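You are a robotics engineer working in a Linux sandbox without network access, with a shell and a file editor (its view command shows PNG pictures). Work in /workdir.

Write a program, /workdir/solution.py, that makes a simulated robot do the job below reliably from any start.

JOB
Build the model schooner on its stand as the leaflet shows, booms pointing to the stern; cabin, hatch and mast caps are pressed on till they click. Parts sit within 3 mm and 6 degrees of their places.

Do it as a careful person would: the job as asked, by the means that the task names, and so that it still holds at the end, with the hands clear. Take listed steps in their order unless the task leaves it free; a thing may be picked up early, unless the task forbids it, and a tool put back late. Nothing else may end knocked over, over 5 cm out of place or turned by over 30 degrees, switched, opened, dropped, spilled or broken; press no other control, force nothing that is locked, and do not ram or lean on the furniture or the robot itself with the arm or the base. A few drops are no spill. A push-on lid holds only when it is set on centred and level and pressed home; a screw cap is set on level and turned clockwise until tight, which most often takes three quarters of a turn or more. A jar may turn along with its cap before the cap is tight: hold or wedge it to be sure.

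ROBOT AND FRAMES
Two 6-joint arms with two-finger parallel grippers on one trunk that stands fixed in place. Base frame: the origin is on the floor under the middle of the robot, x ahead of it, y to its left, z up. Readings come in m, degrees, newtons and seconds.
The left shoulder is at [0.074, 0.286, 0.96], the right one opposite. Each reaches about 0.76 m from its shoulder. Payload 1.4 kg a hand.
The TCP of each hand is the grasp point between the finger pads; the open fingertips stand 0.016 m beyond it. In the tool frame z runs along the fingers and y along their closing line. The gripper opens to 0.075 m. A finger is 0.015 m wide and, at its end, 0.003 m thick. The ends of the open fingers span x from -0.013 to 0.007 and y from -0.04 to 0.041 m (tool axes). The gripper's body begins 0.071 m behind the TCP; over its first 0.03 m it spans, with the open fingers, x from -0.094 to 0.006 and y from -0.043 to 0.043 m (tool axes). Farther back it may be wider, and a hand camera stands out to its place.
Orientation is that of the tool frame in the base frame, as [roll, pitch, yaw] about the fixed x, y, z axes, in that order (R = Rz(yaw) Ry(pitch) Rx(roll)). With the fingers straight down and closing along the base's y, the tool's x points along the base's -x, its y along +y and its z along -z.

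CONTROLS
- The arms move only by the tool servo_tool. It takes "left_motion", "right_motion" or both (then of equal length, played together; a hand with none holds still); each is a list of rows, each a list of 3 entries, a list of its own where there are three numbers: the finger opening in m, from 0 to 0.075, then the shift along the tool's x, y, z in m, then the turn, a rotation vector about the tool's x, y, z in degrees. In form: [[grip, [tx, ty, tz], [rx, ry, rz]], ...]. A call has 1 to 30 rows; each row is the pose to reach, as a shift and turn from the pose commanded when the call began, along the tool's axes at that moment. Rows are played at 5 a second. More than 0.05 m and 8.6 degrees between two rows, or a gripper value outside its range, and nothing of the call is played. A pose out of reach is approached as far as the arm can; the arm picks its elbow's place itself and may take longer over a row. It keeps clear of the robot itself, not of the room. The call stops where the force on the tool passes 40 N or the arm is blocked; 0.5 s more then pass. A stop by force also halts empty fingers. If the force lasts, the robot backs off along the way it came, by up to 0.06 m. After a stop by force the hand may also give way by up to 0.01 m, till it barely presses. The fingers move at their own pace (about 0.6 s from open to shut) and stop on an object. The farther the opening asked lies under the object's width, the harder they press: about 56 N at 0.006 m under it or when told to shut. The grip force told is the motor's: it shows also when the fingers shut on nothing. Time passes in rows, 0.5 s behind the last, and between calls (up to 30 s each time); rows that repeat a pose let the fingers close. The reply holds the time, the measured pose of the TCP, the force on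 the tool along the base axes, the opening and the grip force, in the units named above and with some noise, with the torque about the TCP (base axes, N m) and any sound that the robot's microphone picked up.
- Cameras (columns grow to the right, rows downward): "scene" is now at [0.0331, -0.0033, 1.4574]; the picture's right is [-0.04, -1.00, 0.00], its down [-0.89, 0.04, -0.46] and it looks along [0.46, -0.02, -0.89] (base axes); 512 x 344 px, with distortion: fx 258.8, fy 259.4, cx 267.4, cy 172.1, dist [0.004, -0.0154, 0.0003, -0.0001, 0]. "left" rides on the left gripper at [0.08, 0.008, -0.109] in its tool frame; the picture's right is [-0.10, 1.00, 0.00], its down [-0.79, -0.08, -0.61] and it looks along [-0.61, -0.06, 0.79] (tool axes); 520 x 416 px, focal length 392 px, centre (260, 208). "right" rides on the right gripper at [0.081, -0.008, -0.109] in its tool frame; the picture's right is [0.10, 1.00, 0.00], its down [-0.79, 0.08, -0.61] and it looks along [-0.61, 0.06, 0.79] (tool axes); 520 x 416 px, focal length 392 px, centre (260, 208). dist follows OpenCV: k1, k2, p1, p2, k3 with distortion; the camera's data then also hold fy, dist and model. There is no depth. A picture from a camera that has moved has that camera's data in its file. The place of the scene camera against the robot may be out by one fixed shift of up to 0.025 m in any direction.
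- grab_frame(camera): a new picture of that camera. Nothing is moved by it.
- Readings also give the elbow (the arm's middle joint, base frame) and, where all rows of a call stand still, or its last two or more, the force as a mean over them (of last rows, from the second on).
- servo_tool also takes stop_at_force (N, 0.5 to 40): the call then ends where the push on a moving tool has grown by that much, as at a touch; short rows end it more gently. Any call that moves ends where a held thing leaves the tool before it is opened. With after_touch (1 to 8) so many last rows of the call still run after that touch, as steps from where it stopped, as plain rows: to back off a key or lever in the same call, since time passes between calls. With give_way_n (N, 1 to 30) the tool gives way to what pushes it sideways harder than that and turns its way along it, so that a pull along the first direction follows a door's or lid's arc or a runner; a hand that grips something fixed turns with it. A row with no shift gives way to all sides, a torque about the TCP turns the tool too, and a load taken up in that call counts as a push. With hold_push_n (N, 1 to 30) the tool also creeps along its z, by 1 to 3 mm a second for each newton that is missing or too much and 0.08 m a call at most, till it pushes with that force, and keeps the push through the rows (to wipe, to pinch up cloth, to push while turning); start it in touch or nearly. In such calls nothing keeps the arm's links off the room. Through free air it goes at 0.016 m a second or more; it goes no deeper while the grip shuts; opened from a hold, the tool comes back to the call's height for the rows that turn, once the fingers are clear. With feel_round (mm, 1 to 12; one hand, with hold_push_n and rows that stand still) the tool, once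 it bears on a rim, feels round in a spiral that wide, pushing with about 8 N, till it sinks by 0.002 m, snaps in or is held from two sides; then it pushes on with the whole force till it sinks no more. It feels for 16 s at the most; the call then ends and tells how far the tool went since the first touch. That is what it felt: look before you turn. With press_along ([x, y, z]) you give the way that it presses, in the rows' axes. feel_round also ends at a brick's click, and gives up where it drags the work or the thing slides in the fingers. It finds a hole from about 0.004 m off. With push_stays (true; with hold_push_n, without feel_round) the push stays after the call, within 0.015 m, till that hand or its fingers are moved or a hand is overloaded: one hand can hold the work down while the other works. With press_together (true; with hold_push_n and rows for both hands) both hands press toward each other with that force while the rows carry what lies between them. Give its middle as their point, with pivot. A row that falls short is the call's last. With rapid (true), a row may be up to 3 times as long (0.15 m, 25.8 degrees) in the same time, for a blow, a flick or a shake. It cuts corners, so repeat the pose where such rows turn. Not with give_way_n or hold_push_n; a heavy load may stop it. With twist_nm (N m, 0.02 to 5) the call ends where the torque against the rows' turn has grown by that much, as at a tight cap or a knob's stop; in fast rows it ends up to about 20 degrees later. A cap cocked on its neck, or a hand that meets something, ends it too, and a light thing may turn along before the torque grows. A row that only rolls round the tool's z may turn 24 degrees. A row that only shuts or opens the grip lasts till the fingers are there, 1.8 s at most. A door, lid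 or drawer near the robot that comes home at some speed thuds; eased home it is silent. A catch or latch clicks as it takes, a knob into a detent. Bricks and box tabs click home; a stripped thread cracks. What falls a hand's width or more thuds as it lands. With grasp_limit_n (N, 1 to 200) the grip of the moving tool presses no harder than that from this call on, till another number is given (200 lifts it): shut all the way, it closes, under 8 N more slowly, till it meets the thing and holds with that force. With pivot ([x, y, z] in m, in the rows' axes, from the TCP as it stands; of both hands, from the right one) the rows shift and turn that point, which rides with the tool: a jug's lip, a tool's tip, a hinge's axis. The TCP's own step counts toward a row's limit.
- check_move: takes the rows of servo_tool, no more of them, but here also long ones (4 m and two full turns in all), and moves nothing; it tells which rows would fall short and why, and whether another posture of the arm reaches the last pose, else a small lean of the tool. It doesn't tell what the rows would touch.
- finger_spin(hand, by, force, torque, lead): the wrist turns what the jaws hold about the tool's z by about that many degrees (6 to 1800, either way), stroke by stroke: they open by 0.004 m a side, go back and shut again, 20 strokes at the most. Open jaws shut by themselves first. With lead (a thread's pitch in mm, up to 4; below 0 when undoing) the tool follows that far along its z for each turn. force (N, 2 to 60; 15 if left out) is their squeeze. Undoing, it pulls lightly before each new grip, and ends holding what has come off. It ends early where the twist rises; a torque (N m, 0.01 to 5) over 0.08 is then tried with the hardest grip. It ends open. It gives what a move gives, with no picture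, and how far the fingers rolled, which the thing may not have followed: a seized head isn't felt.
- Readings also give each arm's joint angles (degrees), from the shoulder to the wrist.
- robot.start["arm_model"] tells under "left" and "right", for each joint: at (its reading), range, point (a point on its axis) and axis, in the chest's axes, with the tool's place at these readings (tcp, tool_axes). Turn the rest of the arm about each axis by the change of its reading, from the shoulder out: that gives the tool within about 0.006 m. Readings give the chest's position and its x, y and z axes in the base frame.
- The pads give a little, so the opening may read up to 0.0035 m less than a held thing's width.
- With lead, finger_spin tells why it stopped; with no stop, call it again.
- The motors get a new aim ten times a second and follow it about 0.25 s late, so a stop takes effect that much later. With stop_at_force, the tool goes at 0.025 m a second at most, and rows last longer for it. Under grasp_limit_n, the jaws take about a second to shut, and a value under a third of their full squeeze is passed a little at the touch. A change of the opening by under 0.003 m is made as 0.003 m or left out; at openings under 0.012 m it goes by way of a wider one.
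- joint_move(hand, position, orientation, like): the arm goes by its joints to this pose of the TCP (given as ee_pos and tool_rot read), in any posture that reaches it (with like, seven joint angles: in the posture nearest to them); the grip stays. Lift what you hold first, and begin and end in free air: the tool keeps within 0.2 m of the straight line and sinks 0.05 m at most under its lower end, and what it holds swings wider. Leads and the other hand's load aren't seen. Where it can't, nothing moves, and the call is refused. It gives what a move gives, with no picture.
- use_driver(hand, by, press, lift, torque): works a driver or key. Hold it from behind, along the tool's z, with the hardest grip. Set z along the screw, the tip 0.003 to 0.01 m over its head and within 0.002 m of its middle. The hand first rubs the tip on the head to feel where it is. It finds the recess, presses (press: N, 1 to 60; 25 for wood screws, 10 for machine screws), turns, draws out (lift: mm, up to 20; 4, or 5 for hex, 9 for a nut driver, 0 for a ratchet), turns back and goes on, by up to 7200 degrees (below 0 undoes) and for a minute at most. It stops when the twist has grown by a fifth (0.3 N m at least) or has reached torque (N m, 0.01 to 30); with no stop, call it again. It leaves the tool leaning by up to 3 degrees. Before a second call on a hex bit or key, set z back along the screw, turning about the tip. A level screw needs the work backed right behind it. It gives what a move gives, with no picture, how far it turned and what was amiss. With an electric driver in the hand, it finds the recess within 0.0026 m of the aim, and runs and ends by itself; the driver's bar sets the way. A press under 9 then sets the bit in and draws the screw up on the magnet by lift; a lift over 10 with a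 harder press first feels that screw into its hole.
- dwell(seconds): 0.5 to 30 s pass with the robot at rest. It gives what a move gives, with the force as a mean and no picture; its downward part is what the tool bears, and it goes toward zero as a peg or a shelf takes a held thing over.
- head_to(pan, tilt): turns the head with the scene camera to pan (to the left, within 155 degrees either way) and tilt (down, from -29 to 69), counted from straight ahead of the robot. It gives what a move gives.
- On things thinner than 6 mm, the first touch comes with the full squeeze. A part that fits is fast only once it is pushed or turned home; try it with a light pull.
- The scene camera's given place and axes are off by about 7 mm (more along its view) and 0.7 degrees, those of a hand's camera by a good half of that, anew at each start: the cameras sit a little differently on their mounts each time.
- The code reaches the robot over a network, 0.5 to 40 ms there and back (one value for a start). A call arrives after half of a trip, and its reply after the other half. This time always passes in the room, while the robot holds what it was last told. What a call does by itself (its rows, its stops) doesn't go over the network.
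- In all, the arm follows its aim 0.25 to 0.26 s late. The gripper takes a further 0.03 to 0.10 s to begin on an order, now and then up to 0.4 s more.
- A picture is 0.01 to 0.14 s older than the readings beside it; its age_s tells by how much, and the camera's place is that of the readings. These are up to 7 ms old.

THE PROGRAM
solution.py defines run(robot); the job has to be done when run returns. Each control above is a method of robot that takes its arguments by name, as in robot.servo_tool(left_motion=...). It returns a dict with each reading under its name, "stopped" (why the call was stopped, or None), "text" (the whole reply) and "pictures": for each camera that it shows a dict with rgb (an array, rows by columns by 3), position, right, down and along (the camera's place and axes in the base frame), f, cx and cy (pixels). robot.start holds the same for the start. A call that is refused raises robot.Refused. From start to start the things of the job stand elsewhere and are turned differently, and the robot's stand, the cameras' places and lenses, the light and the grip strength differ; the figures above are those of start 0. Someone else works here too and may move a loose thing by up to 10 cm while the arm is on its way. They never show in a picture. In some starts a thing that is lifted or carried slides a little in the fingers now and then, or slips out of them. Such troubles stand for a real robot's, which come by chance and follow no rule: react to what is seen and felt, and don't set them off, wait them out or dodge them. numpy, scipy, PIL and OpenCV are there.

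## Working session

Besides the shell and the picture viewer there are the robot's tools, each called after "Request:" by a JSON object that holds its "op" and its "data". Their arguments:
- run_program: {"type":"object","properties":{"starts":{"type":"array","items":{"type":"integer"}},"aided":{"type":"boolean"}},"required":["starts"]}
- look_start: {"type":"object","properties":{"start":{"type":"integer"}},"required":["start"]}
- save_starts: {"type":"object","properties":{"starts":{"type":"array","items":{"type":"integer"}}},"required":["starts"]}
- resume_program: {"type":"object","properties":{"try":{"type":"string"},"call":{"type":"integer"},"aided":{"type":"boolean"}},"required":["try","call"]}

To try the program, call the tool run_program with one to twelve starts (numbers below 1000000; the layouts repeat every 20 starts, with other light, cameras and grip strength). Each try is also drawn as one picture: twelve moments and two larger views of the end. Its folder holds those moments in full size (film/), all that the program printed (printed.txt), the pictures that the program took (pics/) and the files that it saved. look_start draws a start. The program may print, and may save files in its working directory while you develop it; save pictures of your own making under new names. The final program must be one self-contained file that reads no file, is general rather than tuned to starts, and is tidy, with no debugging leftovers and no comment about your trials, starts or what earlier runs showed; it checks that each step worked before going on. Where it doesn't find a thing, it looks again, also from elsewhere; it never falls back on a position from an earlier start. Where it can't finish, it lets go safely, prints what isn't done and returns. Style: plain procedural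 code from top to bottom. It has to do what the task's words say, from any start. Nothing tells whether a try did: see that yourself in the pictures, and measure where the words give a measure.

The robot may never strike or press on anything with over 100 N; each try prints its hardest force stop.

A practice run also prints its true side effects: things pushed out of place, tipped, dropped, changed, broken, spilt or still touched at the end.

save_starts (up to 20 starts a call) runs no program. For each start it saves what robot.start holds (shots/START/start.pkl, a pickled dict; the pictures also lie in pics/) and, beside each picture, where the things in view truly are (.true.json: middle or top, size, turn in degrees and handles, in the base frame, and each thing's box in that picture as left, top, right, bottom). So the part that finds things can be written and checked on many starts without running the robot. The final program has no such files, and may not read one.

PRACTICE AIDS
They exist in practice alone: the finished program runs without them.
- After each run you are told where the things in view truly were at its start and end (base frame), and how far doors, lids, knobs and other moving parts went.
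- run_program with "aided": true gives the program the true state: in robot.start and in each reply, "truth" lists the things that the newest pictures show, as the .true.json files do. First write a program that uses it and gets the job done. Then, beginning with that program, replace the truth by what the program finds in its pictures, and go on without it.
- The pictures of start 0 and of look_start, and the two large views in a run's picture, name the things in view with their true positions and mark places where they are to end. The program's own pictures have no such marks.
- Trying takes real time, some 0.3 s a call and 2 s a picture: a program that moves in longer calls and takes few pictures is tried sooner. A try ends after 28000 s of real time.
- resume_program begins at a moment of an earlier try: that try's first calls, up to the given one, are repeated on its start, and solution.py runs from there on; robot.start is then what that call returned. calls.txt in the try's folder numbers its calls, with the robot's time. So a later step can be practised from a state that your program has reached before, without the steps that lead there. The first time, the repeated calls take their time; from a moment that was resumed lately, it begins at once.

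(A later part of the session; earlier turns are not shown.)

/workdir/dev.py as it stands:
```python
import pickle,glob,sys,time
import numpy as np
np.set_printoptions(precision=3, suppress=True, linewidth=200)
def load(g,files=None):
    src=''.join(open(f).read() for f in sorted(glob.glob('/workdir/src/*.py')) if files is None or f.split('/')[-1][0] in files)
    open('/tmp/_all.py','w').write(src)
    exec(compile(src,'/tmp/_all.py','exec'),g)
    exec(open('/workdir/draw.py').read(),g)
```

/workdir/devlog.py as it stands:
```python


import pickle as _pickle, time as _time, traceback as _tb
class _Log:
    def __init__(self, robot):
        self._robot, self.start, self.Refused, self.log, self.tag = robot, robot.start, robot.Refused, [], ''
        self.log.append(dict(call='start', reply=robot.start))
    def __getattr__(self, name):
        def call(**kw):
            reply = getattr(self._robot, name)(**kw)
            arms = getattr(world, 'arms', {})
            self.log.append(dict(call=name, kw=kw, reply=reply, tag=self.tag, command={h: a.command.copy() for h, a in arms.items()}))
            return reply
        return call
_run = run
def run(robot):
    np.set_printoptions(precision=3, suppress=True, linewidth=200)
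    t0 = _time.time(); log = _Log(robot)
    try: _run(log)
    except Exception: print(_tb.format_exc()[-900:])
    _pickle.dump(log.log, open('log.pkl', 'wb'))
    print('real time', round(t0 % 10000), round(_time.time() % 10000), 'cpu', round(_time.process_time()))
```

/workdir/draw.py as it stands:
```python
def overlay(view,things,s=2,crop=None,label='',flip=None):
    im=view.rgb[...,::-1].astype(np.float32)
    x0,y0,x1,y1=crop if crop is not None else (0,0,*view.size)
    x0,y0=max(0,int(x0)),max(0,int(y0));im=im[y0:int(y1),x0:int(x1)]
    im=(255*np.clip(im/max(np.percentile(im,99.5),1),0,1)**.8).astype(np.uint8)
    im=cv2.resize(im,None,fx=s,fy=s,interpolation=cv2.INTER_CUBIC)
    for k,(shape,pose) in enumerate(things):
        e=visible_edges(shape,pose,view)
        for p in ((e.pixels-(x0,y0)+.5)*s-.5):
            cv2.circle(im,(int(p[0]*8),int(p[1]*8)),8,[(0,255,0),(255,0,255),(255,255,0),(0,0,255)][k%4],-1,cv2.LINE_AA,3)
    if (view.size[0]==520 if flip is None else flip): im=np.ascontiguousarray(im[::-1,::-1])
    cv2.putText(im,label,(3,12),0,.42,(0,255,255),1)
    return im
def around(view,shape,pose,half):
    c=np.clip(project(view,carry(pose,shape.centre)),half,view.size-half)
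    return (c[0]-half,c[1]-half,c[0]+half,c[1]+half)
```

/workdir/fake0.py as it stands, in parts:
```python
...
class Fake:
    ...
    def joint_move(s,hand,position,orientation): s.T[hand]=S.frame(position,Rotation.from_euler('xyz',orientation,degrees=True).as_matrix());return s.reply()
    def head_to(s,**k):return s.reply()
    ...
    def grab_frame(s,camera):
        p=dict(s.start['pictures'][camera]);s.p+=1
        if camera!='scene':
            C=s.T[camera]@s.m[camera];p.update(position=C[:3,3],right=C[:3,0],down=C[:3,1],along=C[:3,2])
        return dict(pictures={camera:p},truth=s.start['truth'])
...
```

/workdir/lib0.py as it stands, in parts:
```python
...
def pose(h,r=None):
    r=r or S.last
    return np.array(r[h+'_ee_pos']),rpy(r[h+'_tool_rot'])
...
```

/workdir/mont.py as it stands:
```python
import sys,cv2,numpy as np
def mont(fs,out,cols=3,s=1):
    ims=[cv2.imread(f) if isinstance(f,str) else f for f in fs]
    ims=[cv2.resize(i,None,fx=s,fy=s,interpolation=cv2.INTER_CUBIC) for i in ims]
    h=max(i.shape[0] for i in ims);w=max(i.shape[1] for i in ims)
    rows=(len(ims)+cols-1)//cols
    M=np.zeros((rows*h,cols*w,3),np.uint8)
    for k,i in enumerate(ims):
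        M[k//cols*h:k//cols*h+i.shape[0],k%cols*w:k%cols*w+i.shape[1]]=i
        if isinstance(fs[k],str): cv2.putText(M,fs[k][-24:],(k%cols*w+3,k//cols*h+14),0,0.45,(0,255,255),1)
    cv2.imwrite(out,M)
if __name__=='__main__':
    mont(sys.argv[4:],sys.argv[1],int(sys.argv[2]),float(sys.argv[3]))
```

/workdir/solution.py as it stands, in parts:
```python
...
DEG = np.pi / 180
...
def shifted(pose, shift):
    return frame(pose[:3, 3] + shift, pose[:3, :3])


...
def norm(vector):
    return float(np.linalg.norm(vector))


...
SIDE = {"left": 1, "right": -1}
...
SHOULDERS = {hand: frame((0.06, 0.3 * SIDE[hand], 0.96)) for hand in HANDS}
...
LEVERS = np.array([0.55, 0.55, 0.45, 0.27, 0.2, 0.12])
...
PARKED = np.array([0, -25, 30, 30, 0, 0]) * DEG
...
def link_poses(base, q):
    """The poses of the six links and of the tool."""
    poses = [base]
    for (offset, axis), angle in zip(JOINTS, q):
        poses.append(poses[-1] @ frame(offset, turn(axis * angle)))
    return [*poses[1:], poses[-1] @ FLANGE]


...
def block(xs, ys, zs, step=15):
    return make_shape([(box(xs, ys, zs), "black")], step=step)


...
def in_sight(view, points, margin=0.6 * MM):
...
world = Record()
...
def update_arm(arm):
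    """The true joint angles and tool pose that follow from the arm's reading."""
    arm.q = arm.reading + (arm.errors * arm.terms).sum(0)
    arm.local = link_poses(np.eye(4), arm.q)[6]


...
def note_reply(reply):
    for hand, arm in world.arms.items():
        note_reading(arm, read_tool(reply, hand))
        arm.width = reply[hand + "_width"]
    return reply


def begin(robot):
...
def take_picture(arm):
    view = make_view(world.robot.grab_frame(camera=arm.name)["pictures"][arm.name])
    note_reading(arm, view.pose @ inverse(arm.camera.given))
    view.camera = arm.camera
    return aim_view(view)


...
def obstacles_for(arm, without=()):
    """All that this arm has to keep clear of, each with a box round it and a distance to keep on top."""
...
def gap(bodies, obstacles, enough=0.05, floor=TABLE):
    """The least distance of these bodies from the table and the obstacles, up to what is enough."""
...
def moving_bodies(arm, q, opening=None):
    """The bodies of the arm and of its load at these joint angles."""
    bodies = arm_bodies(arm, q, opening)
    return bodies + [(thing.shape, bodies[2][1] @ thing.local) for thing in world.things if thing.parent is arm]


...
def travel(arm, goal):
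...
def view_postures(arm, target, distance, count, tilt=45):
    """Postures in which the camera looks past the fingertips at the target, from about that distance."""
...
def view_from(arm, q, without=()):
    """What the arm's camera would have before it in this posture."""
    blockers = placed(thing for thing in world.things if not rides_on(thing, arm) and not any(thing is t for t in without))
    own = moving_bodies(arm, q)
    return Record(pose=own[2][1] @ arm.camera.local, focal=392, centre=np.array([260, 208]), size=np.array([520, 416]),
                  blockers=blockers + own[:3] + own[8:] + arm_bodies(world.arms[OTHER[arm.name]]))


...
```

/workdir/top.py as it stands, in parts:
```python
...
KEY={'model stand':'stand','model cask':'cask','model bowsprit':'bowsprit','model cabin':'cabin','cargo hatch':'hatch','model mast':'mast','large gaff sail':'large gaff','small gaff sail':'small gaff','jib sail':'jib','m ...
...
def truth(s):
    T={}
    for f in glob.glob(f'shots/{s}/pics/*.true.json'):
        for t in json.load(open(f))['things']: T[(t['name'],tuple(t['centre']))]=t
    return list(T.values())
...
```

View /workdir/v/a.png

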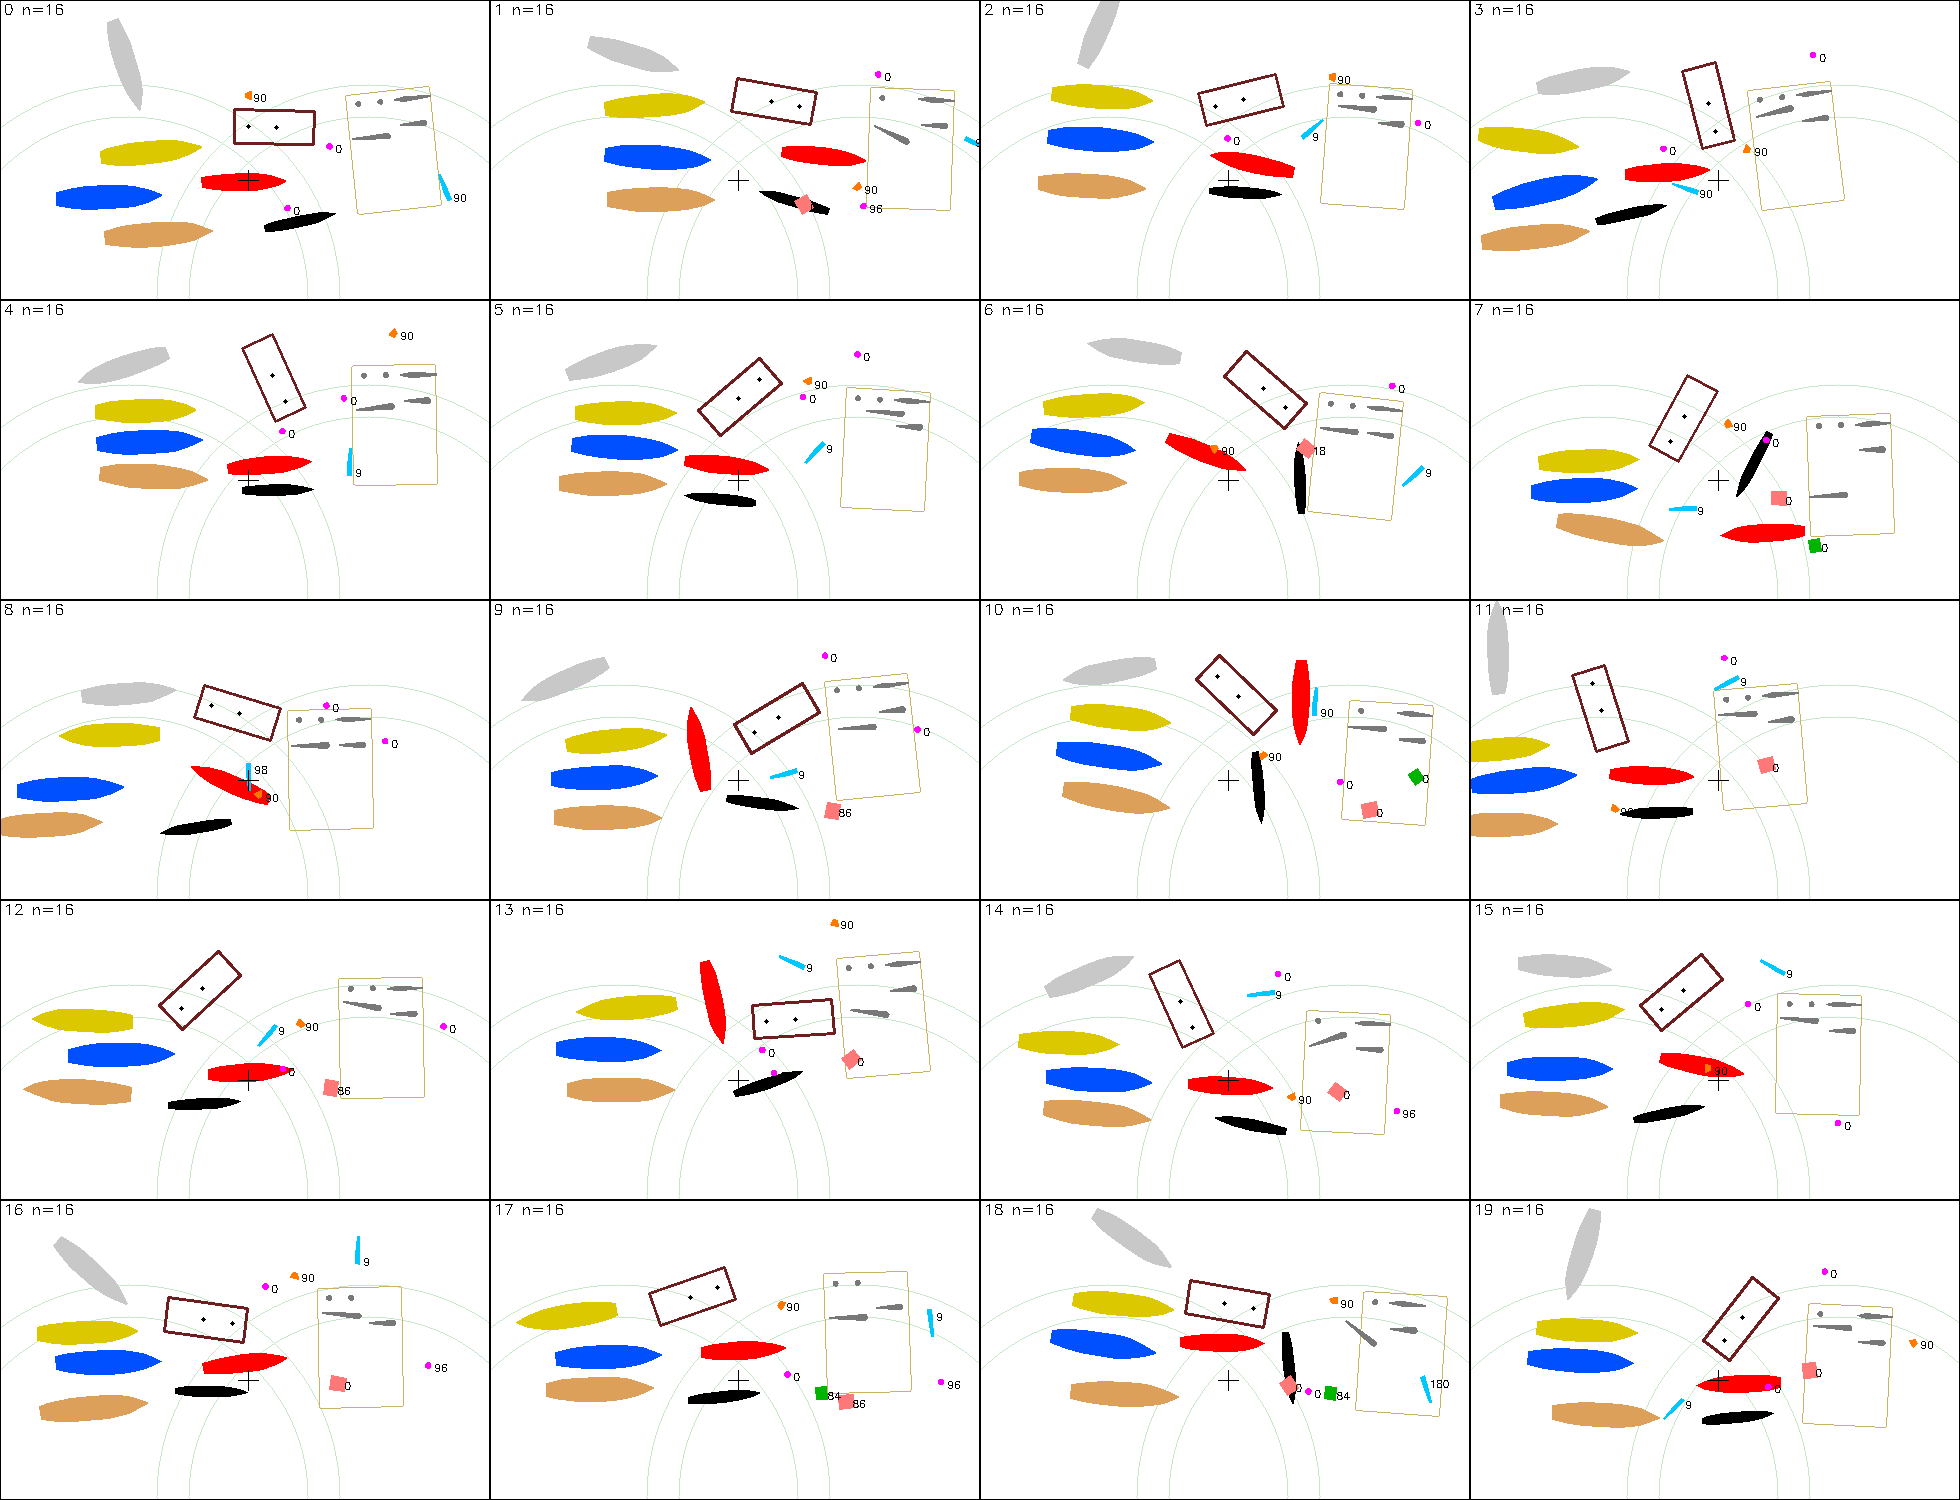

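```bash
cd /workdir
cat > exp5.py <<'E'
def tag(t): world.robot.tag=t
def sync(arm,q):
    T=link_poses(SHOULDERS[arm.name],q)[6]
    r=note_reply(world.robot.joint_move(hand=arm.name,position=T[:3,3].tolist(),orientation=Rotation.from_matrix(T[:3,:3]).as_euler('xyz',degrees=True).tolist()));arm.command=T
def run(robot):
    begin(robot);L,R=world.arms['left'],world.arms['right']
    world.fixtures+=[(block((200,800),(-700,700),(740,900),40),np.eye(4)),(block((640,900),(-400,500),(740,1060),40),np.eye(4)),(block((0,900),(470,520),(740,1400),40),np.eye(4))]
    for a in (L,R):
        a.errors[0,3]=-4*DEG;a.parent.local=shifted(a.parent.local,[-.013,0,.004]);update_arm(a)
        sync(a,a.reading);travel(a,PARKED)
    keep=world.fixtures[1]
    for k in ((0,62),(28,60),(-28,60)):
        robot.head_to(pan=k[0],tilt=k[1]);tag('scene');r=robot.grab_frame(camera='scene');tag('')
    for a in (L,R): tag('mount');take_picture(a);tag('')
    pts=np.array([(x,y,.75) for x in np.arange(.2,.77,.03) for y in np.arange(-.62,.66,.03)]);need=np.ones(len(pts))
    for a in (L,R):
        mine=need*(pts[:,1]*SIDE[a.name]>-.05);ob=obstacles_for(a);plan=[]
        for n in range(9):
            c=[]
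            for t in pts[world.random.choice(len(pts),40,p=mine/mine.sum())]:
                for q in view_postures(a,t,.37,8,40):
                    v=view_from(a,q);r=v.pose[:3,3]-pts;d=np.linalg.norm(r,axis=1)
                    g=in_sight(v,pts,.008)*np.clip((.6-d)/.15,0,1)*np.clip((r[:,2]/d-.45)/.2,0,1);c.append((g@mine,len(c),q,g))
            for s,_,q,g in sorted(c)[::-1]:
                if gap(moving_bodies(a,q),ob)>.025: plan.append(q);mine=mine*(1-.9*g);break
        print(a.name,(mine>.3).sum())
        while plan:
            i=min(range(len(plan)),key=lambda i:norm((plan[i]-a.q)*LEVERS));q=plan.pop(i)
            try: travel(a,q)
            except Trouble as e: print(e);continue
            tag('survey');take_picture(a);tag('')
        travel(a,PARKED)
E
cat src/*.py exp5.py devlog.py > solution.py && time python fake0.py 3
```

```text
left 188
right 45
real time 2803 2804 cpu 2
76.00000000000047 26 22
real	0m1.840s
user	0m2.069s
sys	0m0.084s
```

Request:
{"op": "run_program", "data": {"starts": [100,101,102,103,104,105,106,107,108,109,110,111], "aided": true}}

```text
start 100: the program ran to its end; ended at 86 s after 53 calls; force stops 0; side effects: none; picture: runs/010_start100/film.png
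truly, at the start (base frame, m): model stand middle [0.482, -0.066, 0.794], turned -91.0 degrees; black keel middle [0.247, -0.13, 0.746], turned -78.0 degrees; red hull plank middle [0.345, 0.01, 0.746], turned -89.0 degrees; white hull plank middle [0.637, 0.304, 0.746], turned -163.0 degrees; yellow hull plank middle [0.419, 0.242, 0.746], turned -84.0 degrees; blue hull plank middle [0.307, 0.347, 0.746], turned -88.0 degrees; model deck middle [0.214, 0.223, 0.745], turned -86.0 degrees; model helm middle [0.562, -0.001, 0.747], turned -89.0 degrees; model cask middle [0.434, -0.204, 0.753], turned 142.0 degrees; model cask middle [0.28, -0.099, 0.753], turned -119.0 degrees; model bowsprit middle [0.332, -0.491, 0.745], turned 22.0 degrees; jib sail middle [0.555, -0.411, 0.815], turned -84.0 degrees; model mast middle [0.54, -0.276, 0.817], turned -84.0 degrees; model mast middle [0.546, -0.331, 0.817], turned -84.0 degrees; large gaff sail middle [0.456, -0.308, 0.817], turned -85.0 degrees; small gaff sail middle [0.49, -0.414, 0.813], turned -84.0 degrees
truly, at the end (base frame, m): model stand middle [0.482, -0.066, 0.794], turned -91.0 degrees; black keel middle [0.247, -0.13, 0.746], turned -78.0 degrees; red hull plank middle [0.345, 0.01, 0.746], turned -89.0 degrees; white hull plank middle [0.637, 0.304, 0.746], turned -163.0 degrees; yellow hull plank middle [0.419, 0.242, 0.746], turned -84.0 degrees; blue hull plank middle [0.307, 0.347, 0.746], turned -88.0 degrees; model deck middle [0.214, 0.223, 0.745], turned -86.0 degrees; model helm middle [0.562, -0.001, 0.747], turned -89.0 degrees; model cask middle [0.434, -0.204, 0.753], turned 142.0 degrees; model cask middle [0.28, -0.099, 0.753], turned -119.0 degrees; model bowsprit middle [0.332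, -0.491, 0.745], turned 22.0 degrees; jib sail middle [0.555, -0.411, 0.815], turned -84.0 degrees; model mast middle [0.54, -0.276, 0.817], turned -84.0 degrees; model mast middle [0.546, -0.331, 0.817], turned -84.0 degrees; large gaff sail middle [0.456, -0.308, 0.817], turned -85.0 degrees; small gaff sail middle [0.49, -0.414, 0.813], turned -84.0 degrees
left 93
right 72
real time 2885 2985 cpu 2

start 101: the program ran to its end; ended at 86 s after 47 calls; force stops 0; side effects: none; picture: runs/010_start101/film.png
truly, at the start (base frame, m): model stand middle [0.546, -0.09, 0.794], turned 80.0 degrees; black keel middle [0.296, -0.14, 0.746], turned 74.0 degrees; red hull plank middle [0.409, -0.214, 0.746], turned -96.0 degrees; white hull plank middle [0.66, 0.26, 0.746], turned -107.0 degrees; yellow hull plank middle [0.536, 0.208, 0.746], turned -86.0 degrees; blue hull plank middle [0.406, 0.2, 0.746], turned -93.0 degrees; model deck middle [0.301, 0.192, 0.745], turned -90.0 degrees; model helm middle [0.332, -0.299, 0.747], turned 44.0 degrees; model cask middle [0.285, -0.314, 0.747], turned 133.0 degrees; model cask middle [0.614, -0.35, 0.753], turned 40.0 degrees; model bowsprit middle [0.44, -0.599, 0.746], turned -114.0 degrees; jib sail middle [0.55, -0.496, 0.815], turned -92.0 degrees; model mast middle [0.555, -0.361, 0.817], turned -92.0 degrees; model mast middle [0.553, -0.416, 0.817], turned -92.0 degrees; large gaff sail middle [0.464, -0.384, 0.817], turned -116.0 degrees; small gaff sail middle [0.486, -0.491, 0.813], turned -92.0 degrees
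truly, at the end (base frame, m): model stand middle [0.546, -0.09, 0.794], turned 80.0 degrees; black keel middle [0.296, -0.14, 0.746], turned 74.0 degrees; red hull plank middle [0.409, -0.214, 0.746], turned -96.0 degrees; white hull plank middle [0.66, 0.26, 0.746], turned -107.0 degrees; yellow hull plank middle [0.536, 0.208, 0.746], turned -86.0 degrees; blue hull plank middle [0.406, 0.2, 0.746], turned -93.0 degrees; model deck middle [0.301, 0.192, 0.745], turned -90.0 degrees; model helm middle [0.332, -0.299, 0.747], turned 44.0 degrees; model cask middle [0.285, -0.314, 0.747], turned 133.0 degrees; model bowsprit middle [0.44, -0.599, 0.746], turned -114.0 degrees; jib sail middle [0.55, -0.496, 0.815], turned -92.0 degrees; model mast middle [0.555, -0.361, 0.817], turned -92.0 degrees; model mast middle [0.553, -0.416, 0.817], turned -92.0 degrees; large gaff sail middle [0.464, -0.384, 0.817], turned -116.0 degrees; small gaff sail middle [0.486, -0.491, 0.813], turned -92.0 degrees; model cabin middle [0.289, -0.166, 0.761], turned -150.0 degrees
left 141
right 22
real time 2907 3003 cpu 2

start 102: the program ran to its end; ended at 99 s after 51 calls; force stops 0; side effects: none; picture: runs/010_start102/film.png
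truly, at the start (base frame, m): model stand middle [0.55, -0.032, 0.794], turned -76.0 degrees; black keel middle [0.318, -0.044, 0.746], turned -93.0 degrees; red hull plank middle [0.391, -0.06, 0.746], turned 78.0 degrees; white hull plank middle [0.743, 0.316, 0.746], turned -23.0 degrees; yellow hull plank middle [0.557, 0.314, 0.746], turned -94.0 degrees; blue hull plank middle [0.451, 0.319, 0.746], turned -93.0 degrees; model deck middle [0.335, 0.34, 0.745], turned -93.0 degrees; model helm middle [0.607, -0.261, 0.747], turned -97.0 degrees; model cask middle [0.454, 0.001, 0.753], turned -50.0 degrees; model cask middle [0.493, -0.475, 0.753], turned -162.0 degrees; model bowsprit middle [0.478, -0.212, 0.746], turned -50.0 degrees; jib sail middle [0.555, -0.416, 0.815], turned -94.0 degrees; model mast middle [0.564, -0.281, 0.817], turned -94.0 degrees; model mast middle [0.561, -0.336, 0.817], turned -94.0 degrees; large gaff sail middle [0.53, -0.324, 0.817], turned -95.0 degrees; small gaff sail middle [0.491, -0.408, 0.813], turned -94.0 degrees
truly, at the end (base frame, m): model stand middle [0.55, -0.032, 0.794], turned -76.0 degrees; black keel middle [0.318, -0.044, 0.746], turned -93.0 degrees; red hull plank middle [0.391, -0.06, 0.746], turned 78.0 degrees; white hull plank middle [0.743, 0.316, 0.746], turned -23.0 degrees; yellow hull plank middle [0.557, 0.314, 0.746], turned -94.0 degrees; blue hull plank middle [0.451, 0.319, 0.746], turned -93.0 degrees; model deck middle [0.335, 0.34, 0.745], turned -93.0 degrees; model helm middle [0.607, -0.261, 0.747], turned -97.0 degrees; model cask middle [0.454, 0.001, 0.753], turned -50.0 degrees; model bowsprit middle [0.478, -0.212, 0.746], turned -50.0 degrees; jib sail middle [0.555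, -0.416, 0.815], turned -94.0 degrees; model mast middle [0.564, -0.281, 0.817], turned -94.0 degrees; model mast middle [0.561, -0.336, 0.817], turned -94.0 degrees; large gaff sail middle [0.53, -0.324, 0.817], turned -95.0 degrees; small gaff sail middle [0.491, -0.408, 0.813], turned -94.0 degrees; model cabin middle [0.332, -0.348, 0.773], turned 94.0 degrees
left 188
right 49
real time 2867 2978 cpu 2

start 103: the program ran to its end; ended at 88 s after 52 calls; force stops 0; side effects: none; picture: runs/010_start103/film.png
truly, at the start (base frame, m): model stand middle [0.536, 0.023, 0.794], turned 14.0 degrees; black keel middle [0.266, 0.216, 0.746], turned -77.0 degrees; red hull plank middle [0.369, 0.127, 0.746], turned -87.0 degrees; white hull plank middle [0.6, 0.337, 0.746], turned -80.0 degrees; yellow hull plank middle [0.448, 0.473, 0.746], turned -97.0 degrees; blue hull plank middle [0.323, 0.431, 0.746], turned -77.0 degrees; model deck middle [0.208, 0.456, 0.745], turned -84.0 degrees; model helm middle [0.426, -0.074, 0.747], turned 69.0 degrees; model cask middle [0.428, 0.137, 0.753], turned -75.0 degrees; model cask middle [0.662, -0.238, 0.753], turned -117.0 degrees; model bowsprit middle [0.329, 0.082, 0.745], turned 71.0 degrees; jib sail middle [0.567, -0.24, 0.815], turned -83.0 degrees; model mast middle [0.551, -0.105, 0.817], turned -83.0 degrees; model mast middle [0.558, -0.16, 0.817], turned -83.0 degrees; large gaff sail middle [0.519, -0.141, 0.817], turned -76.0 degrees; small gaff sail middle [0.503, -0.244, 0.813], turned -83.0 degrees
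truly, at the end (base frame, m): model stand middle [0.536, 0.023, 0.794], turned 14.0 degrees; black keel middle [0.266, 0.216, 0.746], turned -77.0 degrees; red hull plank middle [0.369, 0.127, 0.746], turned -87.0 degrees; white hull plank middle [0.6, 0.337, 0.746], turned -80.0 degrees; yellow hull plank middle [0.448, 0.473, 0.746], turned -97.0 degrees; blue hull plank middle [0.323, 0.431, 0.746], turned -77.0 degrees; model deck middle [0.208, 0.456, 0.745], turned -84.0 degrees; model helm middle [0.426, -0.074, 0.747], turned 69.0 degrees; model cask middle [0.428, 0.137, 0.753], turned -75.0 degrees; model bowsprit middle [0.329, 0.082, 0.745], turned 71.0 degrees; jib sail middle [0.567, -0.24, 0.815], turned -83.0 degrees; model mast middle [0.551, -0.105, 0.817], turned -83.0 degrees; model mast middle [0.558, -0.16, 0.817], turned -83.0 degrees; large gaff sail middle [0.519, -0.141, 0.817], turned -76.0 degrees; small gaff sail middle [0.503, -0.244, 0.813], turned -83.0 degrees; model cabin middle [0.351, -0.117, 0.773], turned -71.0 degrees
left 93
right 69
real time 2886 2985 cpu 2

start 104: the program ran to its end; ended at 98 s after 51 calls; force stops 0; side effects: none; picture: runs/010_start104/film.png
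truly, at the start (base frame, m): model stand middle [0.605, -0.065, 0.794], turned 25.0 degrees; black keel middle [0.325, -0.075, 0.746], turned -89.0 degrees; red hull plank middle [0.387, -0.054, 0.746], turned -85.0 degrees; white hull plank middle [0.632, 0.312, 0.746], turned 108.0 degrees; yellow hull plank middle [0.523, 0.256, 0.746], turned -89.0 degrees; blue hull plank middle [0.445, 0.246, 0.746], turned -88.0 degrees; model deck middle [0.358, 0.236, 0.745], turned -93.0 degrees; model helm middle [0.716, -0.365, 0.747], turned 52.0 degrees; model cask middle [0.554, -0.24, 0.753], turned -37.0 degrees; model cask middle [0.472, -0.086, 0.753], turned -130.0 degrees; model bowsprit middle [0.395, -0.254, 0.746], turned -2.0 degrees; model mast middle [0.611, -0.29, 0.817], turned -89.0 degrees; model mast middle [0.612, -0.345, 0.817], turned -89.0 degrees; large gaff sail middle [0.53, -0.318, 0.817], turned -84.0 degrees; small gaff sail middle [0.548, -0.424, 0.813], turned -89.0 degrees; model cabin middle [0.482, -0.264, 0.773], turned -91.0 degrees
truly, at the end (base frame, m): model stand middle [0.605, -0.065, 0.794], turned 25.0 degrees; black keel middle [0.325, -0.075, 0.746], turned -89.0 degrees; red hull plank middle [0.387, -0.054, 0.746], turned -85.0 degrees; white hull plank middle [0.632, 0.312, 0.746], turned 108.0 degrees; yellow hull plank middle [0.523, 0.256, 0.746], turned -89.0 degrees; blue hull plank middle [0.445, 0.246, 0.746], turned -88.0 degrees; model deck middle [0.358, 0.236, 0.745], turned -93.0 degrees; model cask middle [0.472, -0.086, 0.753], turned -130.0 degrees; model bowsprit middle [0.395, -0.254, 0.746], turned -2.0 degrees; jib sail middle [0.613, -0.426, 0.815], turned -89.0 degrees; model mast middle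 [0.611, -0.29, 0.817], turned -89.0 degrees; model mast middle [0.612, -0.345, 0.817], turned -89.0 degrees; large gaff sail middle [0.53, -0.318, 0.817], turned -84.0 degrees; small gaff sail middle [0.548, -0.424, 0.813], turned -89.0 degrees; model cabin middle [0.482, -0.264, 0.773], turned -91.0 degrees; cargo hatch middle [0.483, -0.462, 0.77], turned 170.0 degrees
left 188
right 49
real time 2904 3004 cpu 2

start 105: the program ran to its end; ended at 84 s after 51 calls; force stops 0; side effects: none; picture: runs/010_start105/film.png
truly, at the start (base frame, m): model stand middle [0.558, -0.005, 0.794], turned 131.0 degrees; black keel middle [0.302, 0.045, 0.746], turned 84.0 degrees; red hull plank middle [0.386, 0.027, 0.746], turned -96.0 degrees; white hull plank middle [0.649, 0.315, 0.746], turned -72.0 degrees; yellow hull plank middle [0.517, 0.28, 0.746], turned -90.0 degrees; blue hull plank middle [0.431, 0.284, 0.746], turned -93.0 degrees; model deck middle [0.341, 0.313, 0.745], turned -90.0 degrees; model helm middle [0.596, -0.176, 0.747], turned 23.0 degrees; model cask middle [0.558, -0.163, 0.753], turned 170.0 degrees; model bowsprit middle [0.418, -0.192, 0.746], turned 137.0 degrees; jib sail middle [0.547, -0.435, 0.815], turned -93.0 degrees; model mast middle [0.554, -0.3, 0.817], turned -93.0 degrees; model mast middle [0.551, -0.355, 0.817], turned -93.0 degrees; large gaff sail middle [0.519, -0.368, 0.817], turned -95.0 degrees; small gaff sail middle [0.483, -0.429, 0.813], turned -93.0 degrees; model cabin middle [0.31, -0.408, 0.773], turned -48.0 degrees
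truly, at the end (base frame, m): model stand middle [0.558, -0.005, 0.794], turned 131.0 degrees; black keel middle [0.302, 0.045, 0.746], turned 84.0 degrees; red hull plank middle [0.386, 0.027, 0.746], turned -96.0 degrees; white hull plank middle [0.649, 0.315, 0.746], turned -72.0 degrees; yellow hull plank middle [0.517, 0.28, 0.746], turned -90.0 degrees; blue hull plank middle [0.431, 0.284, 0.746], turned -93.0 degrees; model deck middle [0.341, 0.313, 0.745], turned -90.0 degrees; model helm middle [0.596, -0.176, 0.747], turned 23.0 degrees; model bowsprit middle [0.418, -0.192, 0.746], turned 137.0 degrees; jib sail middle [0.547, -0.435, 0.815], turned -93.0 degrees; model mast middle [0.554, -0.3, 0.817], turned -93.0 degrees; model mast middle [0.551, -0.355, 0.817], turned -93.0 degrees; large gaff sail middle [0.519, -0.368, 0.817], turned -95.0 degrees; small gaff sail middle [0.483, -0.429, 0.813], turned -93.0 degrees; model cabin middle [0.31, -0.408, 0.773], turned -48.0 degrees; cargo hatch middle [0.369, -0.438, 0.77], turned 159.0 degrees
left 104
right 55
real time 2886 2984 cpu 2

start 106: the program ran to its end; ended at 98 s after 51 calls; force stops 0; side effects: none; picture: runs/010_start106/film.png
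truly, at the start (base frame, m): model stand middle [0.575, -0.094, 0.794], turned 49.0 degrees; black keel middle [0.355, -0.18, 0.746], turned 2.0 degrees; red hull plank middle [0.415, 0.054, 0.746], turned -112.0 degrees; white hull plank middle [0.673, 0.235, 0.746], turned 81.0 degrees; yellow hull plank middle [0.537, 0.334, 0.746], turned -87.0 degrees; blue hull plank middle [0.442, 0.361, 0.746], turned -98.0 degrees; model deck middle [0.348, 0.387, 0.745], turned -92.0 degrees; model helm middle [0.429, 0.033, 0.759], turned 120.0 degrees; model cask middle [0.585, -0.411, 0.753], turned 22.0 degrees; model cask middle [0.444, -0.097, 0.753], turned 55.0 degrees; model bowsprit middle [0.359, -0.463, 0.746], turned 132.0 degrees; jib sail middle [0.527, -0.392, 0.815], turned -96.0 degrees; model mast middle [0.541, -0.257, 0.817], turned -96.0 degrees; model mast middle [0.535, -0.312, 0.817], turned -96.0 degrees; large gaff sail middle [0.474, -0.278, 0.817], turned -96.0 degrees; small gaff sail middle [0.463, -0.382, 0.813], turned -96.0 degrees
truly, at the end (base frame, m): model stand middle [0.575, -0.094, 0.794], turned 49.0 degrees; black keel middle [0.355, -0.18, 0.746], turned 2.0 degrees; red hull plank middle [0.415, 0.054, 0.746], turned -112.0 degrees; white hull plank middle [0.673, 0.235, 0.746], turned 81.0 degrees; yellow hull plank middle [0.537, 0.334, 0.746], turned -87.0 degrees; blue hull plank middle [0.442, 0.361, 0.746], turned -98.0 degrees; model deck middle [0.348, 0.387, 0.745], turned -92.0 degrees; model helm middle [0.429, 0.033, 0.759], turned 120.0 degrees; model cask middle [0.444, -0.097, 0.753], turned 55.0 degrees; model bowsprit middle [0.359, -0.463, 0.746], turned 132.0 degrees; jib sail middle [0.527, -0.392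, 0.815], turned -96.0 degrees; model mast middle [0.541, -0.257, 0.817], turned -96.0 degrees; model mast middle [0.535, -0.312, 0.817], turned -96.0 degrees; large gaff sail middle [0.474, -0.278, 0.817], turned -96.0 degrees; small gaff sail middle [0.463, -0.382, 0.813], turned -96.0 degrees; model cabin middle [0.428, -0.196, 0.768], turned -128.0 degrees
left 188
right 49
real time 2885 2997 cpu 2

start 107: the program ran to its end; ended at 81 s after 50 calls; force stops 0; side effects: none; picture: runs/010_start107/film.png
truly, at the start (base frame, m): model stand middle [0.504, 0.087, 0.794], turned -29.0 degrees; black keel middle [0.388, -0.088, 0.746], turned 153.0 degrees; red hull plank middle [0.217, -0.111, 0.746], turned 93.0 degrees; white hull plank middle [0.665, 0.353, 0.746], turned 140.0 degrees; yellow hull plank middle [0.397, 0.322, 0.746], turned -88.0 degrees; blue hull plank middle [0.324, 0.334, 0.746], turned -88.0 degrees; model deck middle [0.223, 0.269, 0.745], turned -101.0 degrees; model helm middle [0.49, -0.025, 0.747], turned -62.0 degrees; model cask middle [0.45, -0.121, 0.765], turned -76.0 degrees; model bowsprit middle [0.278, 0.088, 0.746], turned 93.0 degrees; jib sail middle [0.49, -0.387, 0.815], turned -88.0 degrees; model mast middle [0.485, -0.252, 0.817], turned -88.0 degrees; model mast middle [0.487, -0.307, 0.817], turned -88.0 degrees; large gaff sail middle [0.31, -0.276, 0.817], turned -87.0 degrees; small gaff sail middle [0.425, -0.386, 0.813], turned -88.0 degrees; model cabin middle [0.304, -0.153, 0.749], turned 89.0 degrees
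truly, at the end (base frame, m): model stand middle [0.504, 0.087, 0.794], turned -29.0 degrees; black keel middle [0.388, -0.088, 0.746], turned 153.0 degrees; red hull plank middle [0.217, -0.111, 0.746], turned 93.0 degrees; white hull plank middle [0.665, 0.353, 0.746], turned 140.0 degrees; yellow hull plank middle [0.397, 0.322, 0.746], turned -88.0 degrees; blue hull plank middle [0.324, 0.334, 0.746], turned -88.0 degrees; model deck middle [0.223, 0.269, 0.745], turned -101.0 degrees; model helm middle [0.49, -0.025, 0.747], turned -62.0 degrees; model cask middle [0.45, -0.121, 0.765], turned -76.0 degrees; model bowsprit middle [0.278, 0.088, 0.746], turned 93.0 degrees; jib sail middle [0.49, -0.387, 0.815], turned -88.0 degrees; model mast middle [0.485, -0.252, 0.817], turned -88.0 degrees; model mast middle [0.487, -0.307, 0.817], turned -88.0 degrees; large gaff sail middle [0.31, -0.276, 0.817], turned -87.0 degrees; small gaff sail middle [0.425, -0.386, 0.813], turned -88.0 degrees; model cabin middle [0.304, -0.153, 0.749], turned 89.0 degrees
left 184
right 48
real time 2866 2962 cpu 2

start 108: the program ran to its end; ended at 82 s after 49 calls; force stops 0; side effects: none; picture: runs/010_start108/film.png
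truly, at the start (base frame, m): model stand middle [0.518, 0.027, 0.794], turned -107.0 degrees; black keel middle [0.231, 0.131, 0.746], turned 99.0 degrees; red hull plank middle [0.341, 0.044, 0.746], turned 67.0 degrees; white hull plank middle [0.566, 0.298, 0.746], turned -86.0 degrees; yellow hull plank middle [0.462, 0.346, 0.746], turned 91.0 degrees; blue hull plank middle [0.327, 0.444, 0.746], turned -88.0 degrees; model deck middle [0.238, 0.499, 0.745], turned -87.0 degrees; model helm middle [0.313, -0.027, 0.759], turned 26.0 degrees; model cask middle [0.447, -0.343, 0.753], turned -130.0 degrees; model cask middle [0.536, -0.196, 0.753], turned 47.0 degrees; model bowsprit middle [0.358, -0.002, 0.753], turned -177.0 degrees; jib sail middle [0.502, -0.263, 0.815], turned -89.0 degrees; model mast middle [0.5, -0.128, 0.817], turned -89.0 degrees; model mast middle [0.501, -0.183, 0.817], turned -89.0 degrees; large gaff sail middle [0.436, -0.156, 0.817], turned -89.0 degrees; small gaff sail middle [0.437, -0.261, 0.813], turned -89.0 degrees
truly, at the end (base frame, m): model stand middle [0.518, 0.027, 0.794], turned -107.0 degrees; black keel middle [0.231, 0.131, 0.746], turned 99.0 degrees; red hull plank middle [0.341, 0.044, 0.746], turned 67.0 degrees; white hull plank middle [0.566, 0.298, 0.746], turned -86.0 degrees; yellow hull plank middle [0.462, 0.346, 0.746], turned 91.0 degrees; blue hull plank middle [0.327, 0.444, 0.746], turned -88.0 degrees; model deck middle [0.238, 0.499, 0.745], turned -87.0 degrees; model helm middle [0.313, -0.027, 0.759], turned 26.0 degrees; model cask middle [0.447, -0.343, 0.753], turned -130.0 degrees; model bowsprit middle [0.358, -0.002, 0.753], turned -177.0 degrees; jib sail middle [0.502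, -0.263, 0.815], turned -89.0 degrees; model mast middle [0.5, -0.128, 0.817], turned -89.0 degrees; model mast middle [0.501, -0.183, 0.817], turned -89.0 degrees; large gaff sail middle [0.436, -0.156, 0.817], turned -89.0 degrees; small gaff sail middle [0.437, -0.261, 0.813], turned -89.0 degrees; model cabin middle [0.315, -0.148, 0.773], turned 87.0 degrees
left 184
right 89
real time 2867 2964 cpu 2

start 109: the program ran to its end; ended at 79 s after 46 calls; force stops 0; side effects: none; picture: runs/010_start109/film.png
truly, at the start (base frame, m): model stand middle [0.503, -0.097, 0.794], turned -59.0 degrees; black keel middle [0.291, -0.062, 0.746], turned -98.0 degrees; red hull plank middle [0.427, 0.1, 0.746], turned 10.0 degrees; white hull plank middle [0.596, 0.435, 0.746], turned 114.0 degrees; yellow hull plank middle [0.449, 0.304, 0.746], turned -84.0 degrees; blue hull plank middle [0.356, 0.334, 0.746], turned -88.0 degrees; model deck middle [0.256, 0.325, 0.745], turned -90.0 degrees; model cask middle [0.476, -0.449, 0.753], turned -164.0 degrees; model bowsprit middle [0.365, -0.115, 0.746], turned 103.0 degrees; jib sail middle [0.588, -0.383, 0.815], turned -84.0 degrees; model mast middle [0.574, -0.248, 0.817], turned -84.0 degrees; model mast middle [0.579, -0.302, 0.817], turned -84.0 degrees; large gaff sail middle [0.48, -0.298, 0.817], turned -86.0 degrees; small gaff sail middle [0.523, -0.386, 0.813], turned -84.0 degrees; model cabin middle [0.273, -0.237, 0.759], turned 170.0 degrees; cargo hatch middle [0.284, -0.43, 0.746], turned -177.0 degrees
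truly, at the end (base frame, m): model stand middle [0.503, -0.097, 0.794], turned -59.0 degrees; black keel middle [0.291, -0.062, 0.746], turned -98.0 degrees; red hull plank middle [0.427, 0.1, 0.746], turned 10.0 degrees; white hull plank middle [0.596, 0.435, 0.746], turned 114.0 degrees; yellow hull plank middle [0.449, 0.304, 0.746], turned -84.0 degrees; blue hull plank middle [0.356, 0.334, 0.746], turned -88.0 degrees; model deck middle [0.256, 0.325, 0.745], turned -90.0 degrees; model cask middle [0.661, -0.217, 0.753], turned -59.0 degrees; model bowsprit middle [0.365, -0.115, 0.746], turned 103.0 degrees; jib sail middle [0.588, -0.383, 0.815], turned -84.0 degrees; model mast middle [0.574, -0.248, 0.817], turned -84.0 degrees; model mast middle [0.579, -0.302, 0.817], turned -84.0 degrees; large gaff sail middle [0.48, -0.298, 0.817], turned -86.0 degrees; small gaff sail middle [0.523, -0.386, 0.813], turned -84.0 degrees; model cabin middle [0.273, -0.237, 0.759], turned 170.0 degrees; cargo hatch middle [0.284, -0.43, 0.746], turned -177.0 degrees
left 188
right 78
real time 2866 2955 cpu 2

start 110: the program ran to its end; ended at 84 s after 48 calls; force stops 0; side effects: none; picture: runs/010_start110/film.png
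truly, at the start (base frame, m): model stand middle [0.562, -0.021, 0.794], turned -134.0 degrees; black keel middle [0.331, -0.076, 0.746], turned -175.0 degrees; red hull plank middle [0.544, -0.182, 0.746], turned 179.0 degrees; white hull plank middle [0.62, 0.297, 0.746], turned 100.0 degrees; yellow hull plank middle [0.505, 0.268, 0.746], turned -96.0 degrees; blue hull plank middle [0.408, 0.297, 0.746], turned -98.0 degrees; model deck middle [0.303, 0.279, 0.745], turned -100.0 degrees; model helm middle [0.412, -0.087, 0.747], turned -146.0 degrees; model cask middle [0.345, -0.281, 0.753], turned -174.0 degrees; model bowsprit middle [0.546, -0.218, 0.745], turned -4.0 degrees; jib sail middle [0.514, -0.468, 0.815], turned -94.0 degrees; model mast middle [0.523, -0.333, 0.817], turned -94.0 degrees; model mast middle [0.519, -0.388, 0.817], turned -94.0 degrees; large gaff sail middle [0.48, -0.349, 0.817], turned -93.0 degrees; small gaff sail middle [0.449, -0.461, 0.813], turned -94.0 degrees; model cabin middle [0.275, -0.355, 0.773], turned 101.0 degrees
truly, at the end (base frame, m): model stand middle [0.562, -0.021, 0.794], turned -134.0 degrees; black keel middle [0.331, -0.076, 0.746], turned -175.0 degrees; red hull plank middle [0.544, -0.182, 0.746], turned 179.0 degrees; white hull plank middle [0.62, 0.297, 0.746], turned 100.0 degrees; yellow hull plank middle [0.505, 0.268, 0.746], turned -96.0 degrees; blue hull plank middle [0.408, 0.297, 0.746], turned -98.0 degrees; model deck middle [0.303, 0.279, 0.745], turned -100.0 degrees; model helm middle [0.412, -0.087, 0.747], turned -146.0 degrees; model cask middle [0.345, -0.281, 0.753], turned -174.0 degrees; model bowsprit middle [0.546, -0.218, 0.745], turned -4.0 degrees; jib sail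 middle [0.514, -0.468, 0.815], turned -94.0 degrees; model mast middle [0.523, -0.333, 0.817], turned -94.0 degrees; model mast middle [0.519, -0.388, 0.817], turned -94.0 degrees; large gaff sail middle [0.48, -0.349, 0.817], turned -93.0 degrees; small gaff sail middle [0.449, -0.461, 0.813], turned -94.0 degrees; model cabin middle [0.275, -0.355, 0.773], turned 101.0 degrees
left 184
right 58
real time 2905 2998 cpu 2

start 111: the program ran to its end; ended at 86 s after 51 calls; force stops 0; side effects: none; picture: runs/010_start111/film.png
truly, at the start (base frame, m): model stand middle [0.529, 0.294, 0.794], turned -163.0 degrees; black keel middle [0.268, 0.153, 0.746], turned 92.0 degrees; red hull plank middle [0.361, 0.165, 0.746], turned -92.0 degrees; white hull plank middle [0.682, 0.55, 0.746], turned 1.0 degrees; yellow hull plank middle [0.427, 0.546, 0.746], turned -85.0 degrees; blue hull plank middle [0.349, 0.485, 0.746], turned -84.0 degrees; model deck middle [0.238, 0.535, 0.745], turned -89.0 degrees; model helm middle [0.277, 0.258, 0.747], turned -34.0 degrees; model bowsprit middle [0.592, -0.022, 0.746], turned 117.0 degrees; jib sail middle [0.564, -0.156, 0.815], turned -85.0 degrees; model mast middle [0.551, -0.021, 0.817], turned -85.0 degrees; model mast middle [0.556, -0.075, 0.817], turned -85.0 degrees; large gaff sail middle [0.514, -0.05, 0.817], turned -88.0 degrees; small gaff sail middle [0.499, -0.158, 0.813], turned -85.0 degrees; model cabin middle [0.387, -0.122, 0.773], turned -75.0 degrees; cargo hatch middle [0.392, -0.193, 0.77], turned -153.0 degrees
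truly, at the end (base frame, m): model stand middle [0.529, 0.294, 0.794], turned -163.0 degrees; black keel middle [0.268, 0.153, 0.746], turned 92.0 degrees; red hull plank middle [0.361, 0.165, 0.746], turned -92.0 degrees; white hull plank middle [0.682, 0.55, 0.746], turned 1.0 degrees; yellow hull plank middle [0.427, 0.546, 0.746], turned -85.0 degrees; blue hull plank middle [0.349, 0.485, 0.746], turned -84.0 degrees; model deck middle [0.238, 0.535, 0.745], turned -89.0 degrees; model helm middle [0.277, 0.258, 0.747], turned -34.0 degrees; jib sail middle [0.564, -0.156, 0.815], turned -85.0 degrees; model mast middle [0.551, -0.021, 0.817], turned -85.0 degrees; model mast middle [0.556, -0.075, 0.817], turned -85.0 degrees; large gaff sail middle [0.514, -0.05, 0.817], turned -88.0 degrees; small gaff sail middle [0.499, -0.158, 0.813], turned -85.0 degrees; model cabin middle [0.387, -0.122, 0.773], turned -75.0 degrees; cargo hatch middle [0.392, -0.193, 0.77], turned -153.0 degrees; mast cap middle [0.308, -0.134, 0.771], turned 117.0 degrees
left 122
right 63
real time 2907 3003 cpu 2
```

```bash
cd /workdir && cat > t15.py <<'E'
import dev;dev.load(globals());from dev import *
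from mont import mont
ims=[]
for s in range(100,112):
    L=pickle.load(open(f'runs/010_start{s}/log.pkl','rb'))
    ims.append([l['reply']['pictures']['scene']['rgb'][...,::-1] for l in L if l.get('tag')=='scene'][0])
mont(ims,'v/a.png',4)
L=pickle.load(open(f'runs/010_start104/log.pkl','rb'))
mont([list(l['reply']['pictures'].values())[0]['rgb'][::-1,::-1,::-1] for l in L if l.get('tag')=='survey'],'v/b.png',6,.6)
E
python t15.py
```

```text
(no output)
```

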